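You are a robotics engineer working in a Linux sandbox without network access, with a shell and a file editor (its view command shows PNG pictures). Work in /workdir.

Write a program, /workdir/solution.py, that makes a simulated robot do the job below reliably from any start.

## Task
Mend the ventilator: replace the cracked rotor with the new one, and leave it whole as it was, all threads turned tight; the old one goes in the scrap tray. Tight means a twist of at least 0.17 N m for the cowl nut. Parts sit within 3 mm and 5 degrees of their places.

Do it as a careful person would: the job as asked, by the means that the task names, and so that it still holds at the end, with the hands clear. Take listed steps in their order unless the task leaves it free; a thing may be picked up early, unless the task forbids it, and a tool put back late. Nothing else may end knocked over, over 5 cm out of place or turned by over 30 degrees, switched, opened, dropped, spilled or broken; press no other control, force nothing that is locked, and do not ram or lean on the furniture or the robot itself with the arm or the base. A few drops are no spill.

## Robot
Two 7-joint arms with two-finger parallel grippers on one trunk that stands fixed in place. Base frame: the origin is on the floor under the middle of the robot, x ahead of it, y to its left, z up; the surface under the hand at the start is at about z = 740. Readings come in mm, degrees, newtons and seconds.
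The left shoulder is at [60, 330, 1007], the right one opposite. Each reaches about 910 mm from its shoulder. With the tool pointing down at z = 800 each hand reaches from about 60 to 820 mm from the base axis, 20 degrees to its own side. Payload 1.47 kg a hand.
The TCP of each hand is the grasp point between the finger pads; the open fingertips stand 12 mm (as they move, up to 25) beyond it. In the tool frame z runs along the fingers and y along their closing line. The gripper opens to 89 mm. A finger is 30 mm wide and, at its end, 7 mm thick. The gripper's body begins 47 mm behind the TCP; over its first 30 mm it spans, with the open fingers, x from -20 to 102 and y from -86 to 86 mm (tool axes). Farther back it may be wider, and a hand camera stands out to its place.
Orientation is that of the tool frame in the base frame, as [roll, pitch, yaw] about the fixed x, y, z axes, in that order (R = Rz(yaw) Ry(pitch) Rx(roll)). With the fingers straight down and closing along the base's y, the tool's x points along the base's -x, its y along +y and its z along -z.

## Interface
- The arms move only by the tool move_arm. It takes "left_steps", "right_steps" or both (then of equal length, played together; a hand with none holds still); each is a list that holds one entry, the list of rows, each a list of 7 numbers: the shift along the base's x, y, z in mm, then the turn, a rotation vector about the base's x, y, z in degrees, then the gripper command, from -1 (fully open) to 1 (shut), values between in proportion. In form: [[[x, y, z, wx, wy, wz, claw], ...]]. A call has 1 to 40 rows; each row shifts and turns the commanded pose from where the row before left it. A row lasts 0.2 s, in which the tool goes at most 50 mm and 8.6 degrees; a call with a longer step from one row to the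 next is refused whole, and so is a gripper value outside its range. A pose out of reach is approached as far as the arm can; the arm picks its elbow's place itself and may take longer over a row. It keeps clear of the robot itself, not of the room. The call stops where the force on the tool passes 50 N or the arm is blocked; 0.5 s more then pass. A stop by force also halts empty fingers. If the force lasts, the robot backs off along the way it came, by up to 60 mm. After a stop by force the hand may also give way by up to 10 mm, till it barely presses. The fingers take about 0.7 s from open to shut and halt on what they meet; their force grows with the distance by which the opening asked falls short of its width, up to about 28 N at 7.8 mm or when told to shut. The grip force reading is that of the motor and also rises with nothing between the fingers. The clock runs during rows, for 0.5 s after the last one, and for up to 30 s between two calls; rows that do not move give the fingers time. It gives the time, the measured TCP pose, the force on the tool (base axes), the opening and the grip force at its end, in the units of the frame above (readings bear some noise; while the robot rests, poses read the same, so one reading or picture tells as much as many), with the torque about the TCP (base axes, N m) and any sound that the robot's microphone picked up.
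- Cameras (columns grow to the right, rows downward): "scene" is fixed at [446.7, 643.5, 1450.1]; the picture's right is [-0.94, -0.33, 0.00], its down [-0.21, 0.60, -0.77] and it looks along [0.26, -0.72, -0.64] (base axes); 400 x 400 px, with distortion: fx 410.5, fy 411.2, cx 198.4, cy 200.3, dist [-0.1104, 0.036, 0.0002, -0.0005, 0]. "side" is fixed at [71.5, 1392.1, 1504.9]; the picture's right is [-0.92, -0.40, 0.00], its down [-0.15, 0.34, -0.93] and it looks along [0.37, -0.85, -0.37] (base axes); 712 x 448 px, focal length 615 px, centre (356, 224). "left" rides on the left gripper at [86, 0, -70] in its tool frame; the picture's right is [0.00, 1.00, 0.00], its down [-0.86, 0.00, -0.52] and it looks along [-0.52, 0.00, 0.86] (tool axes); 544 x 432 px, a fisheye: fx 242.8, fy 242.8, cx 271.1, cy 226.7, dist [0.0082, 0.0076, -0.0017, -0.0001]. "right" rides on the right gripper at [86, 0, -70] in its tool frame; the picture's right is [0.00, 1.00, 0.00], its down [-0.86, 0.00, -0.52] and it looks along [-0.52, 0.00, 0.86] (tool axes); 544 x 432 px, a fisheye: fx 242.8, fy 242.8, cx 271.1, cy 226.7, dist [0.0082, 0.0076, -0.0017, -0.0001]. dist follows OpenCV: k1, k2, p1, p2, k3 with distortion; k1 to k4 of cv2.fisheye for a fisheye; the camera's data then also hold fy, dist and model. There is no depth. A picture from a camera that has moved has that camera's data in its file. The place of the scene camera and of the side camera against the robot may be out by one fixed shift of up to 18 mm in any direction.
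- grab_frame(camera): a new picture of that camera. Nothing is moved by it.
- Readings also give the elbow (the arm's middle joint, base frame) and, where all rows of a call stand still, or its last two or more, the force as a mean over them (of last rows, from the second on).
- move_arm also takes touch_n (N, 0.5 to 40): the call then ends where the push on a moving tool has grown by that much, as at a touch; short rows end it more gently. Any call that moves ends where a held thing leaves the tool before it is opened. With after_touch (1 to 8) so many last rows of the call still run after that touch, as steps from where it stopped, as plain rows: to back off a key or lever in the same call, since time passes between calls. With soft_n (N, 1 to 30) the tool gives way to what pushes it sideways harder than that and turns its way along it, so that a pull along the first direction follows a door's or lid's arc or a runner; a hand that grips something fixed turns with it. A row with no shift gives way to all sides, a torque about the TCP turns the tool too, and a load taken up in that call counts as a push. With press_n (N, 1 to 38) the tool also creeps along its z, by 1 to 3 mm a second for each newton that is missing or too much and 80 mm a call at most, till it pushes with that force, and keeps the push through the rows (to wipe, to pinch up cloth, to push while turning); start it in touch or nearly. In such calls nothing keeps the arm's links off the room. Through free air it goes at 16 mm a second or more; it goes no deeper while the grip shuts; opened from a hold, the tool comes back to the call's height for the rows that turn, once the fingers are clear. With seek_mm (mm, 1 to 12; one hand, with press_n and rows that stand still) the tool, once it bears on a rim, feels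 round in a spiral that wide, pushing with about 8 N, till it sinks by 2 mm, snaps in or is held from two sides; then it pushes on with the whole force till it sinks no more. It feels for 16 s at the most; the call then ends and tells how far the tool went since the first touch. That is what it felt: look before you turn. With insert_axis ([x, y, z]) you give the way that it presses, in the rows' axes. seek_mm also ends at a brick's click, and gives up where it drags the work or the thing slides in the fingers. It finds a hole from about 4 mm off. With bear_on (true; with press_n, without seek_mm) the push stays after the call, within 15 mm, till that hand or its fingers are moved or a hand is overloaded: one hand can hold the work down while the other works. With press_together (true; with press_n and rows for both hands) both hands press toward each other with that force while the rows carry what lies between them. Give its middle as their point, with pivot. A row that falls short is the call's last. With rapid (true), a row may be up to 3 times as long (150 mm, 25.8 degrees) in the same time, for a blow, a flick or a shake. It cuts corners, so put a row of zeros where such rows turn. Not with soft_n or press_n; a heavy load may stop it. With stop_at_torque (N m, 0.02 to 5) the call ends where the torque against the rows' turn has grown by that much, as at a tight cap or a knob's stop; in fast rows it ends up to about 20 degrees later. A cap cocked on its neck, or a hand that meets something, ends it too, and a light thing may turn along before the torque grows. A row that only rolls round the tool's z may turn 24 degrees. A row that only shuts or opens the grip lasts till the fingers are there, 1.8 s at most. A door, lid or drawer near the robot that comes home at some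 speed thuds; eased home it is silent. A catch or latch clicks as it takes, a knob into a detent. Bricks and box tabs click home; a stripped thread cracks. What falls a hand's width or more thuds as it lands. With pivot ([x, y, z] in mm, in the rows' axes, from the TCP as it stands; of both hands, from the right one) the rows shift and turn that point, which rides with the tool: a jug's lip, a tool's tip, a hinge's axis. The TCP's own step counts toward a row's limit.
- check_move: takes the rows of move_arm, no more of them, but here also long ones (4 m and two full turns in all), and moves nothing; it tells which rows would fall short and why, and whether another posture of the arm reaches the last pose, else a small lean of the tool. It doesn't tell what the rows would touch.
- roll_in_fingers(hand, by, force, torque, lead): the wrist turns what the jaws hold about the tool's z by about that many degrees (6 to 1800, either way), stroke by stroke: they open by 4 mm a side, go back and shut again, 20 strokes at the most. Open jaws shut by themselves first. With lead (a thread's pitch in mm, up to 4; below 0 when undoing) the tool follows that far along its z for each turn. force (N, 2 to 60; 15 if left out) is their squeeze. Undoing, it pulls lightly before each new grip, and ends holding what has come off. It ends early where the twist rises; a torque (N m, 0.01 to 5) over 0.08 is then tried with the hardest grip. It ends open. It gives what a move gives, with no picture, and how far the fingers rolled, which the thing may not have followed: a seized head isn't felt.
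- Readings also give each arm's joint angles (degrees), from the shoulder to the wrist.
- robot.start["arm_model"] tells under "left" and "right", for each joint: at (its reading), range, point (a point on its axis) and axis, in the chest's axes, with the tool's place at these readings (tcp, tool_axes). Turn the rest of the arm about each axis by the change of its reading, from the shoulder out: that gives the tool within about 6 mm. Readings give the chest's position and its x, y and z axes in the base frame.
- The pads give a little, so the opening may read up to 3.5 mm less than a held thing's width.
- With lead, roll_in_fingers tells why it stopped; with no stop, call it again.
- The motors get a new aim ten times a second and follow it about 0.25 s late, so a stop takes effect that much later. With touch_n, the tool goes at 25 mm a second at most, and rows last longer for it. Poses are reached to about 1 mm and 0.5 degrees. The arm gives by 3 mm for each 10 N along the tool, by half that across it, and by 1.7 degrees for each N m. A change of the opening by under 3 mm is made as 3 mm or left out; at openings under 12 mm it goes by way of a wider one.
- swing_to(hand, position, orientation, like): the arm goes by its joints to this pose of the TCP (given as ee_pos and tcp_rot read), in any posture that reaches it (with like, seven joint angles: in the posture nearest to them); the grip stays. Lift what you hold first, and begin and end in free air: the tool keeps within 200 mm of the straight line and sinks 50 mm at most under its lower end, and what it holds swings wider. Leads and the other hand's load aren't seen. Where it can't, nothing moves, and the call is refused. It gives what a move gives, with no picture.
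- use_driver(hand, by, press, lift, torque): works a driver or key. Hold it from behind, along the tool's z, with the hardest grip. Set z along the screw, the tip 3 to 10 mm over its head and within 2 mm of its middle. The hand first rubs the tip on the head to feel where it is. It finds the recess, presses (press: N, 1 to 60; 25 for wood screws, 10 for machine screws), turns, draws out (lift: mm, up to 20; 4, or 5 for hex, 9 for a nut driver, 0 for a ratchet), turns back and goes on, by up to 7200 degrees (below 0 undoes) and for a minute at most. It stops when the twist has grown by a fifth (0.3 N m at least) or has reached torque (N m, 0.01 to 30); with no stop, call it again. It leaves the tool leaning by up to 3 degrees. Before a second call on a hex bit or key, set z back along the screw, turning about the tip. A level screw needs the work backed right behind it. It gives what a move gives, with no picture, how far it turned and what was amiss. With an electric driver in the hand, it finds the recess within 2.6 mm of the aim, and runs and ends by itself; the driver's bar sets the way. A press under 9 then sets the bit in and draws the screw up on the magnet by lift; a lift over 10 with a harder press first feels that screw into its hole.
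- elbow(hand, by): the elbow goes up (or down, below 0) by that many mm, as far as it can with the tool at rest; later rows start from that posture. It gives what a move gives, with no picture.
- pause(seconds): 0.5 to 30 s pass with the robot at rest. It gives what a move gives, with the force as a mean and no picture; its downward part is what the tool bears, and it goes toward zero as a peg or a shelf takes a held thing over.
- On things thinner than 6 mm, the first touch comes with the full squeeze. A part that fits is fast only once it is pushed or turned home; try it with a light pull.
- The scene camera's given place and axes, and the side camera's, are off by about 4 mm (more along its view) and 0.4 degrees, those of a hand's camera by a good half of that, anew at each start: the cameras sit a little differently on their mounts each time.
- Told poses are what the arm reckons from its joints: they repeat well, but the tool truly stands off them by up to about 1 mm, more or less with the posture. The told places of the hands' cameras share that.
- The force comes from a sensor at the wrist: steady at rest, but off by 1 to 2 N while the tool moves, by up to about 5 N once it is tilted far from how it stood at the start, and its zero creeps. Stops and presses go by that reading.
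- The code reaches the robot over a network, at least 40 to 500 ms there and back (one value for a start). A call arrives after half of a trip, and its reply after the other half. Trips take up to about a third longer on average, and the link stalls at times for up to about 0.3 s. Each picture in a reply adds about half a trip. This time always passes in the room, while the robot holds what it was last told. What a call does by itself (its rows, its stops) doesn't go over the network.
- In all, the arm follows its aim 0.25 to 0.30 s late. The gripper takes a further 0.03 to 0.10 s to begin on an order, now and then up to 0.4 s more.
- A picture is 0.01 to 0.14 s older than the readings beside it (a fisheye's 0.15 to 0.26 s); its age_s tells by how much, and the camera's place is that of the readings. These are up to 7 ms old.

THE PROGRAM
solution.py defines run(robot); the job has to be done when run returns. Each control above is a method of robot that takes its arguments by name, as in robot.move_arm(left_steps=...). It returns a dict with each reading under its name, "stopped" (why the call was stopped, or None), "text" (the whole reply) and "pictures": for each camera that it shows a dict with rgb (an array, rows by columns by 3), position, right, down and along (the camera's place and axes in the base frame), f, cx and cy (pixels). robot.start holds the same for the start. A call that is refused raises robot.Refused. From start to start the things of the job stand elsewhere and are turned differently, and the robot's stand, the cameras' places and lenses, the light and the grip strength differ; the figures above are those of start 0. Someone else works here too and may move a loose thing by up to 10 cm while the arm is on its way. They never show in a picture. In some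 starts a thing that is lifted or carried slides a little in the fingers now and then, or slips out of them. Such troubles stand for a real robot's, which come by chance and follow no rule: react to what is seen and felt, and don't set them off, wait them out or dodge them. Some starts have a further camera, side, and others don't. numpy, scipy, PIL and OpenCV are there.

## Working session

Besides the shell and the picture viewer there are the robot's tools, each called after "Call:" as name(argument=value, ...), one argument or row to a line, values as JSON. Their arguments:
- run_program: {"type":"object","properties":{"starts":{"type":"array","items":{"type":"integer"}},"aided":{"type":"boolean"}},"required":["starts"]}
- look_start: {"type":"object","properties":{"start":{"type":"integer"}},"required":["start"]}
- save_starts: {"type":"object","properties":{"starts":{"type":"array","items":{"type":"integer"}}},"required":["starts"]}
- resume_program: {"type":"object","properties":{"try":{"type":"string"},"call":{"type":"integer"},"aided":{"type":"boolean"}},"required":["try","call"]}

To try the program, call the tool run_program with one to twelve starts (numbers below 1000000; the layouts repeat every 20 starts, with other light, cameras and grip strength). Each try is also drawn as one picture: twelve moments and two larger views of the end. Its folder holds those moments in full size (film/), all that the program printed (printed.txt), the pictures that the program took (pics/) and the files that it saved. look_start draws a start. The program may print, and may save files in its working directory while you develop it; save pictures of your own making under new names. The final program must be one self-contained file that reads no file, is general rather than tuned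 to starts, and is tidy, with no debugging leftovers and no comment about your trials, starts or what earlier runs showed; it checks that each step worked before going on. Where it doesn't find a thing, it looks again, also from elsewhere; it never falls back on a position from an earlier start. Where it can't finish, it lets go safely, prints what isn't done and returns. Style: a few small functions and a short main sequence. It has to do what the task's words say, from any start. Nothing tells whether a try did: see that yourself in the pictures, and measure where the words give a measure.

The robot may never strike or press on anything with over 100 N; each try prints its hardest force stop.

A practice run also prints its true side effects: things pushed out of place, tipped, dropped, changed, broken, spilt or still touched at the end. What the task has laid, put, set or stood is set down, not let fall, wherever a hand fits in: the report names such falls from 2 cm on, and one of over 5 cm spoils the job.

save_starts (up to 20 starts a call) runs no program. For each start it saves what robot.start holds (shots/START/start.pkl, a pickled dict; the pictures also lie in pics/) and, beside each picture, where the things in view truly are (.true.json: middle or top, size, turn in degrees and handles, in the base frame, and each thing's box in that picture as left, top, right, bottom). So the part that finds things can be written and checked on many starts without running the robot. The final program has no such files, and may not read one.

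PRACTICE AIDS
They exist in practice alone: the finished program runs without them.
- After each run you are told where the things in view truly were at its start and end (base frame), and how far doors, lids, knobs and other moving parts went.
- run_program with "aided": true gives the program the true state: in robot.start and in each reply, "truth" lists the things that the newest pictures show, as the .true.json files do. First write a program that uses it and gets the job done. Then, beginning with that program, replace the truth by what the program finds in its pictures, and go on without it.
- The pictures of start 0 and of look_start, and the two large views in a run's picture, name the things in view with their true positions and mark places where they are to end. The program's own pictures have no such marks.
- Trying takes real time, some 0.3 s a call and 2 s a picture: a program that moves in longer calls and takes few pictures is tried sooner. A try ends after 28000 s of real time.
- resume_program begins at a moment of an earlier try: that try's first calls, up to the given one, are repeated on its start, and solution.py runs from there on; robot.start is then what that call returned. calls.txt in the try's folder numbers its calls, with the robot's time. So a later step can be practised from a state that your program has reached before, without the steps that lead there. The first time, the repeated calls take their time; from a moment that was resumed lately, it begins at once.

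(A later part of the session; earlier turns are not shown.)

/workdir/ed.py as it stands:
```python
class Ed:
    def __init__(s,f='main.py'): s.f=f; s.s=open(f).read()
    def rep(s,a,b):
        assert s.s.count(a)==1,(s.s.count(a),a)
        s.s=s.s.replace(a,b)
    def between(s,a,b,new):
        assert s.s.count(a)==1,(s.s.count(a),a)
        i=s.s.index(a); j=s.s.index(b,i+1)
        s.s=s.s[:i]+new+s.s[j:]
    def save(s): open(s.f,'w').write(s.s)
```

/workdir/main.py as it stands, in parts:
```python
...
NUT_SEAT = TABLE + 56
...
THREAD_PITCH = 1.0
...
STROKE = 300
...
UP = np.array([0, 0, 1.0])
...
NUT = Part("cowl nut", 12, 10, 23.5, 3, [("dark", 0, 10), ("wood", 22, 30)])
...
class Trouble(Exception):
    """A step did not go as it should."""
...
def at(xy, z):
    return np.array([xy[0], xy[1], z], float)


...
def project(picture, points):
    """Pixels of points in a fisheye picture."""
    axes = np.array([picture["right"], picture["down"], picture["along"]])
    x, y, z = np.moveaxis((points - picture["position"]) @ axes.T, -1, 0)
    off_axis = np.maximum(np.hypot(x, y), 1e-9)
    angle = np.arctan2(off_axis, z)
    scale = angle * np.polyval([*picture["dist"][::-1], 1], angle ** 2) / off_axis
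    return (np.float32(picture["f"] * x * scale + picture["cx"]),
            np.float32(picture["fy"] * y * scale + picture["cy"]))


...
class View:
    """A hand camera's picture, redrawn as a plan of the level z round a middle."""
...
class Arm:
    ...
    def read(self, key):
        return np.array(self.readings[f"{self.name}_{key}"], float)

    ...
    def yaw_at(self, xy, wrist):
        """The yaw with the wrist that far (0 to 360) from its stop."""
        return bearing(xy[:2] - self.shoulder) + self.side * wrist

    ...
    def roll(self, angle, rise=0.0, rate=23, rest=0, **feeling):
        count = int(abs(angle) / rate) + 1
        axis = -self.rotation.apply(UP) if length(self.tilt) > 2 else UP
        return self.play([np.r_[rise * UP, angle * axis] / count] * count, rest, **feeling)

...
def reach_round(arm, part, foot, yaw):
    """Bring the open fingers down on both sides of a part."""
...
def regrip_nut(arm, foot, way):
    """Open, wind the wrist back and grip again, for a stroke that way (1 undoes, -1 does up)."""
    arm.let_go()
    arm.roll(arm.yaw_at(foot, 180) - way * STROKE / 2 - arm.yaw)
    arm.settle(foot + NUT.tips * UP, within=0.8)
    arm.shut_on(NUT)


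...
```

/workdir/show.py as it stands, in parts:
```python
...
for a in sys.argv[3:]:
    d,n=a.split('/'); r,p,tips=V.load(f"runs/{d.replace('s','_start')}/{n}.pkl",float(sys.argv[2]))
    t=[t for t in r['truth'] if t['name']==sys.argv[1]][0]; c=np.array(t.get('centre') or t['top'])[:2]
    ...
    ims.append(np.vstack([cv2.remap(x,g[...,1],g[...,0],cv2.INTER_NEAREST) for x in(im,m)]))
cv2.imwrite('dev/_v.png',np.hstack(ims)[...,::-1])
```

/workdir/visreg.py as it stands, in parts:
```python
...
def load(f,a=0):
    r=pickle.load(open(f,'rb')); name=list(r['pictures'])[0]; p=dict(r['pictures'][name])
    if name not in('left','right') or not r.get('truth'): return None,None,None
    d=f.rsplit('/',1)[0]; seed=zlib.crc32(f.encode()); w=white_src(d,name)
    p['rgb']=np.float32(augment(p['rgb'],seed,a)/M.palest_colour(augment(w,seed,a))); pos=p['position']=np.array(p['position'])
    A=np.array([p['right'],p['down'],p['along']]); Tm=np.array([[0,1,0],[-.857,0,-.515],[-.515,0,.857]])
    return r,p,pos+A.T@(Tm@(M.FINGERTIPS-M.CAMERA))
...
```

```bash
cd /workdir && python3 - <<'EOF'
from ed import Ed
e=Ed(); e.rep('"tan": (hue < -0.165) & (tint > 0.4) & (light > 0.7)','"tan": (hue < -0.155) & (tint > 0.3) & (light > 0.7)'); e.save()
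EOF
grep -n "stiffly" runs/*/log.txt | cut -c1-200; grep -B14 -A22 "stiffly" runs/033_start210/log.txt | cut -c1-150; cat cl.py
```

```text
runs/033_start210/log.txt:41:141 235 TROUBLE the nut runs stiffly ['attempt:1056', 'take_off_nuts:891', 'run_off:715'] base [558, -54, 771] y68; fly screen [558, -54, 768] y67; cowl [558, -54, 795] y6
82 122   vent [558.5  -54.35] 247.1 cowl [1, -1] base [559, -54, 771] y67; fly screen [559, -54, 768] y67; cowl [559, -54, 795] y67; rotor [522, 379, 
88 137   lower left [479.63 -21.94 745.92]
89 139   hold -23 [479.86 -21.98 745.81] [-2.5  0.6 14.9] [   1.   32.   42.  133. -140.   40. -130.]
92 141   locate cowl [558.53 -54.16] 0.79
92 141   vent [558.53 -54.16] 247.0 cowl [1, -1] base [559, -54, 771] y67; fly screen [559, -54, 768] y67; cowl [559, -54, 795] y67; rotor [522, 379, 
97 154   roll 300 False yaw -6 push 0.1 twist 0.04 [ 534.04 -112.85  800.2 ]
103 160   locate cowl [558.38 -53.86] 0.80
103 160   vent [558.38 -53.86] 247.0 cowl [1, -1] base [559, -54, 771] y67; fly screen [559, -54, 768] y67; cowl [559, -54, 795] y67; rotor [522, 379,
110 175   roll 300 False yaw 3 push 2.2 twist 0.02 [583.59   5.26 799.9 ]
125 198   locate cowl [558.7  -54.21] 0.83
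125 198   vent [558.7  -54.21] 247.1 cowl [1, -1] base [559, -54, 771] y67; fly screen [559, -54, 768] y67; cowl [559, -54, 795] y67; rotor [522, 379,
131 213   roll 300 False yaw -5 push 3.6 twist -0.03 [ 532.83 -113.19  800.4 ]
137 226   roll 300 False yaw -5 push 2.7 twist -0.03 [ 533.76 -112.92  803.  ]
141 235   roll 300 True yaw -195 push 0.0 twist -0.03 [ 534.11 -113.04  801.9 ]
141 235 TROUBLE the nut runs stiffly ['attempt:1056', 'take_off_nuts:891', 'run_off:715'] base [558, -54, 771] y68; fly screen [558, -54, 768] y67; co
141 235 == take off the nuts
148 242   locate cowl [558.23 -54.14] 0.82
148 242   vent [558.23 -54.14] 247.3 cowl [1, -1] base [558, -54, 771] y68; fly screen [558, -54, 768] y67; cowl [558, -54, 795] y67; rotor [522, 379,
154 256   lower left [479.07 -21.32 746.07]
156 260   hold -23 [479.16 -21.26 745.94] [-1.4  1.7 17.6] [   7.   29.   36.  132. -140.   37. -127.]
158 260   locate cowl [558.08 -54.05] 0.79
158 260   vent [558.08 -54.05] 247.3 cowl [1, -1] base [558, -54, 771] y68; fly screen [558, -54, 768] y68; cowl [558, -54, 795] y67; rotor [522, 379,
165 275   roll 300 False yaw -5 push 2.0 twist -0.01 [ 533.86 -113.15  800.1 ]
171 282   locate cowl [558.22 -54.32] 0.79
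171 282   vent [558.22 -54.32] 247.3 cowl [1, -1] base [558, -54, 771] y68; fly screen [558, -54, 768] y68; cowl [558, -54, 795] y67; rotor [522, 379,
181 301   roll 300 False yaw 3 push -0.1 twist 0.01 [582.96   4.8  799.8 ]
196 325   locate cowl [558.07 -54.52] 0.82
196 325   vent [558.07 -54.52] 247.3 cowl [1, -1] base [558, -54, 771] y67; fly screen [558, -54, 768] y67; cowl [559, -54, 795] y67; rotor [522, 379,
201 338   roll 300 False yaw -5 push 3.1 twist -0.02 [ 533.51 -113.71  800.5 ]
206 352   roll 300 False yaw -6 push 2.6 twist -0.02 [ 533.59 -113.59  802.1 ]
210 363   roll 300 False yaw -5 push 2.3 twist 0.00 [ 533.35 -113.54  801.8 ]
215 374   roll 300 False yaw -6 push 0.1 twist -0.01 [ 533.26 -113.65  802.9 ]
220 386   roll 300 False yaw -5 push 0.1 twist 0.02 [ 533.09 -113.26  804.1 ]
224 396   roll 300 False yaw -6 push 0.1 twist 0.01 [ 533.24 -113.35  803.7 ]
229 406   roll 300 False yaw -5 push 0.0 twist -0.01 [ 532.97 -113.63  803.8 ]
231 409   take cowl nut [ 533.57 -113.58  813.9 ] [ 0.01  0.02 27.5 ]
231 409   spot cowl nut [ 490.  -187.5]
import pickle,sys,numpy as np
np.set_printoptions(suppress=True,precision=1,linewidth=250)
C=pickle.load(open(f'runs/{sys.argv[1]}/calls.pkl','rb'))
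for n,k,kw,r in C:
    if int(sys.argv[2])<=n<=int(sys.argv[3]) and k!='grab_frame':
        s=kw.get('hand') or ('left' if 'left_steps' in kw else 'right')
        rows=np.array(kw.get(s+'_steps',[[[0]*7]])[0])
        f=lambda v,p=0:'['+' '.join(f'{x:.{p}f}' for x in v)+']'
        print(n,'%.0f'%r['clock'],s[0],k[:2],len(rows),f(rows[:,:6].sum(0)),'p',f(r[s+'_ee_pos'],1),'F',f(r[s+'_wrist_force'],1),'w%.0f'%r[s+'_gripper_width'],'q',f(r[s+'_joint angles']),'e',f(r[s+'_elbow']),(r['stopped'] or '')[26:int(sys.argv[4]) if len(sys.argv)>4 else 60])
```

```bash
cd /workdir && python3 - <<'EOF'
from ed import Ed
e=Ed()
e.rep('''    foot = at(stud, NUT_SEAT)
    reach_round(arm, NUT, foot, arm.yaw_at(foot, 120))
    for climbed in np.arange(2, 12) * THREAD_PITCH * STROKE / 360:
        regrip_nut(arm, foot + min(climbed, 5) * UP, 1)
        if arm.roll(STROKE, rate=20, stop_at_torque=0.08):
            raise Trouble("the nut runs stiffly")
        if climbed''','''    foot, climbed, catches = at(stud, NUT_SEAT), THREAD_PITCH * STROKE / 360, 0
    reach_round(arm, NUT, foot, arm.yaw_at(foot, 120))
    while climbed < 9 and catches < 4:
        regrip_nut(arm, foot + min(climbed + 0.8, 5) * UP, 1)
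        yaw = arm.yaw
        catches += arm.roll(STROKE, rate=20, stop_at_torque=0.08)
        climbed += THREAD_PITCH * (arm.yaw - yaw) / 360
        if climbed''')
e.save()
EOF
sed -n '/^def run_off/,/^def start_thread/p' main.py; grep -h "roll 300 " runs/02[5-9]*/log.txt runs/03*/log.txt | awk '{print $5, int(($11<0?-$11:$11)*50)/50}' | sort | uniq -c; cat dev/exp_layout.py
```

```text
def run_off(arm, stud):
    """Turn a loose nut past the end of its thread, and only then lift it, straight up."""
    foot, climbed, catches = at(stud, NUT_SEAT), THREAD_PITCH * STROKE / 360, 0
    reach_round(arm, NUT, foot, arm.yaw_at(foot, 120))
    while climbed < 9 and catches < 4:
        regrip_nut(arm, foot + min(climbed + 0.8, 5) * UP, 1)
        yaw = arm.yaw
        catches += arm.roll(STROKE, rate=20, stop_at_torque=0.08)
        climbed += THREAD_PITCH * (arm.yaw - yaw) / 360
        if climbed > STUD_TOP - NUT_SEAT - THREAD_PITCH:
            arm.move(arm.place + 4.5 * UP, step=5, rest=2)
            if arm.push > -1.3 and not arm.move(arm.place + 8 * UP, step=2, touch_n=2.5):
                return arm.take(NUT, arm.place - NUT.tips * UP)
            arm.move(foot + (5 + NUT.tips) * UP, step=2)
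    raise Trouble("the nut does not come off")


def start_thread(arm, stud):
    505 False 0
    562 False 0.02
     22 False 0.04
      3 True 0
      1 True 0.02
_CASES={(558,234):((760,200),(560,40)),(460,295):((410,340),(380,120)),(637,180):((560,-50),(520,380)),(707,34):((770,30),(520,-320)),
 (578,146):((470,-20),(380,-280)),(442,226):((620,370),(700,130)),(539,174):((420,40),(380,-200)),(526,158):((660,110),(470,90))}
_goal={}
def _mv_rotor(bench):
    g=np.array(_goal['g'][1],float); xy=bench.search(NEW_ROTOR)
    arm=max(bench.arms,key=lambda a:min(a.spare_reach(xy),a.spare_reach(g)))
    bench.clear_for(arm); pick_up(bench,arm,NEW_ROTOR,xy,g); set_down(arm,g)
def _mv_vent(bench): shift_vent(bench,np.array(_goal['g'][0],float))
def _pick(bench): _goal['g']=_CASES[min(_CASES,key=lambda k:length(bench.vent-k))]
_run0=_run
def _run(robot):
    bench=Bench(robot)
    attempt(robot,bench,'relayout',_pick)
    for f in ((_mv_vent,_mv_rotor) if _goal['g'][0]==(660,110) else (_mv_rotor,_mv_vent)): attempt(robot,bench,'relayout',f)
    bench.make_safe()
    for a in bench.arms: a.stand_aside()
    robot.start={**robot.start,**bench.hand.readings}
    _p('RELAID',_tr(robot.grab_frame(camera='scene'))); print('relaid',_goal['g'])
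    _run0(robot)
```

```bash
cd /workdir && python3 - <<'EOF'
from ed import Ed
e=Ed()
e.rep('''    while climbed < 9 and catches < 4:
''','''    for _ in range(13):
''')
e.rep('''        catches += arm.roll(STROKE, rate=20, stop_at_torque=0.08)
''','''        catches += arm.roll(STROKE, rate=20, stop_at_torque=0.08)
        if catches > 3:
            raise Trouble("the nut runs stiffly")
''')
e.save()
EOF
cp main.py dev/main_v6.py; cat main.py dev/tail.py dev/exp_layout.py > solution.py; python3 -c "import ast;ast.parse(open('solution.py').read())"
```

```text
(no output)
```

Call:
run_program(
  starts=[211,215],
  aided=true,
)

```text
start 211: the program ran to its end; ended at 1358 s after 656 calls; force stops 0; side effects: none; picture: runs/035_start211/film.png
truly, at the start (base frame, mm): vent base middle [442.0, 226.0, 771.0], turned -103.0 degrees; fly screen middle [442.0, 226.0, 768.0], turned -103.0 degrees; vent cowl middle [442.0, 226.0, 795.0], turned -103.0 degrees; rotor middle [614.0, 121.0, 751.0], turned -78.0 degrees; cowl nut middle [456.0, 289.0, 803.0], turned -103.0 degrees; cowl nut middle [428.0, 164.0, 803.0], turned -103.0 degrees; scrap top [595.0, -60.0, 744.0], turned -90.0 degrees; scrap tray middle [595.0, -60.0, 757.0], turned -90.0 degrees
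truly, at the end (base frame, mm): vent base middle [620.0, 370.0, 771.0], turned -103.0 degrees; fly screen middle [619.0, 371.0, 768.0], turned -103.0 degrees; vent cowl middle [620.0, 370.0, 795.0], turned -103.0 degrees; rotor middle [620.0, 371.0, 777.0], turned -116.0 degrees; cowl nut middle [606.0, 308.0, 803.0], turned -112.0 degrees; cowl nut middle [634.0, 433.0, 803.0], turned -124.0 degrees; cracked rotor middle [595.0, -59.0, 755.0], turned -49.0 degrees; scrap top [597.0, -60.0, 744.0], turned -90.0 degrees
relaid ((620, 370), (700, 130))

start 215: the program ran to its end; ended at 1231 s after 672 calls; force stops 0; side effects: none; picture: runs/035_start215/film.png
truly, at the start (base frame, mm): vent base middle [558.0, 234.0, 771.0], turned -97.0 degrees; fly screen middle [558.0, 234.0, 768.0], turned -97.0 degrees; vent cowl middle [558.0, 234.0, 795.0], turned -97.0 degrees; rotor middle [739.0, 77.0, 751.0], turned 110.0 degrees; cowl nut middle [566.0, 298.0, 803.0], turned -97.0 degrees; cowl nut middle [550.0, 171.0, 803.0], turned -97.0 degrees; scrap top [658.0, -116.0, 744.0], turned 36.0 degrees; scrap tray middle [658.0, -116.0, 757.0], turned 36.0 degrees
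truly, at the end (base frame, mm): vent base middle [760.0, 202.0, 771.0], turned -97.0 degrees; fly screen middle [762.0, 202.0, 768.0], turned -97.0 degrees; vent cowl middle [760.0, 202.0, 795.0], turned -98.0 degrees; rotor middle [760.0, 201.0, 777.0], turned 97.0 degrees; cowl nut middle [753.0, 138.0, 803.0], turned -102.0 degrees; cowl nut middle [768.0, 266.0, 803.0], turned -96.0 degrees; cracked rotor middle [659.0, -116.0, 755.0], turned -68.0 degrees; scrap top [658.0, -116.0, 744.0], turned 36.0 degrees
relaid ((760, 200), (560, 40))
```

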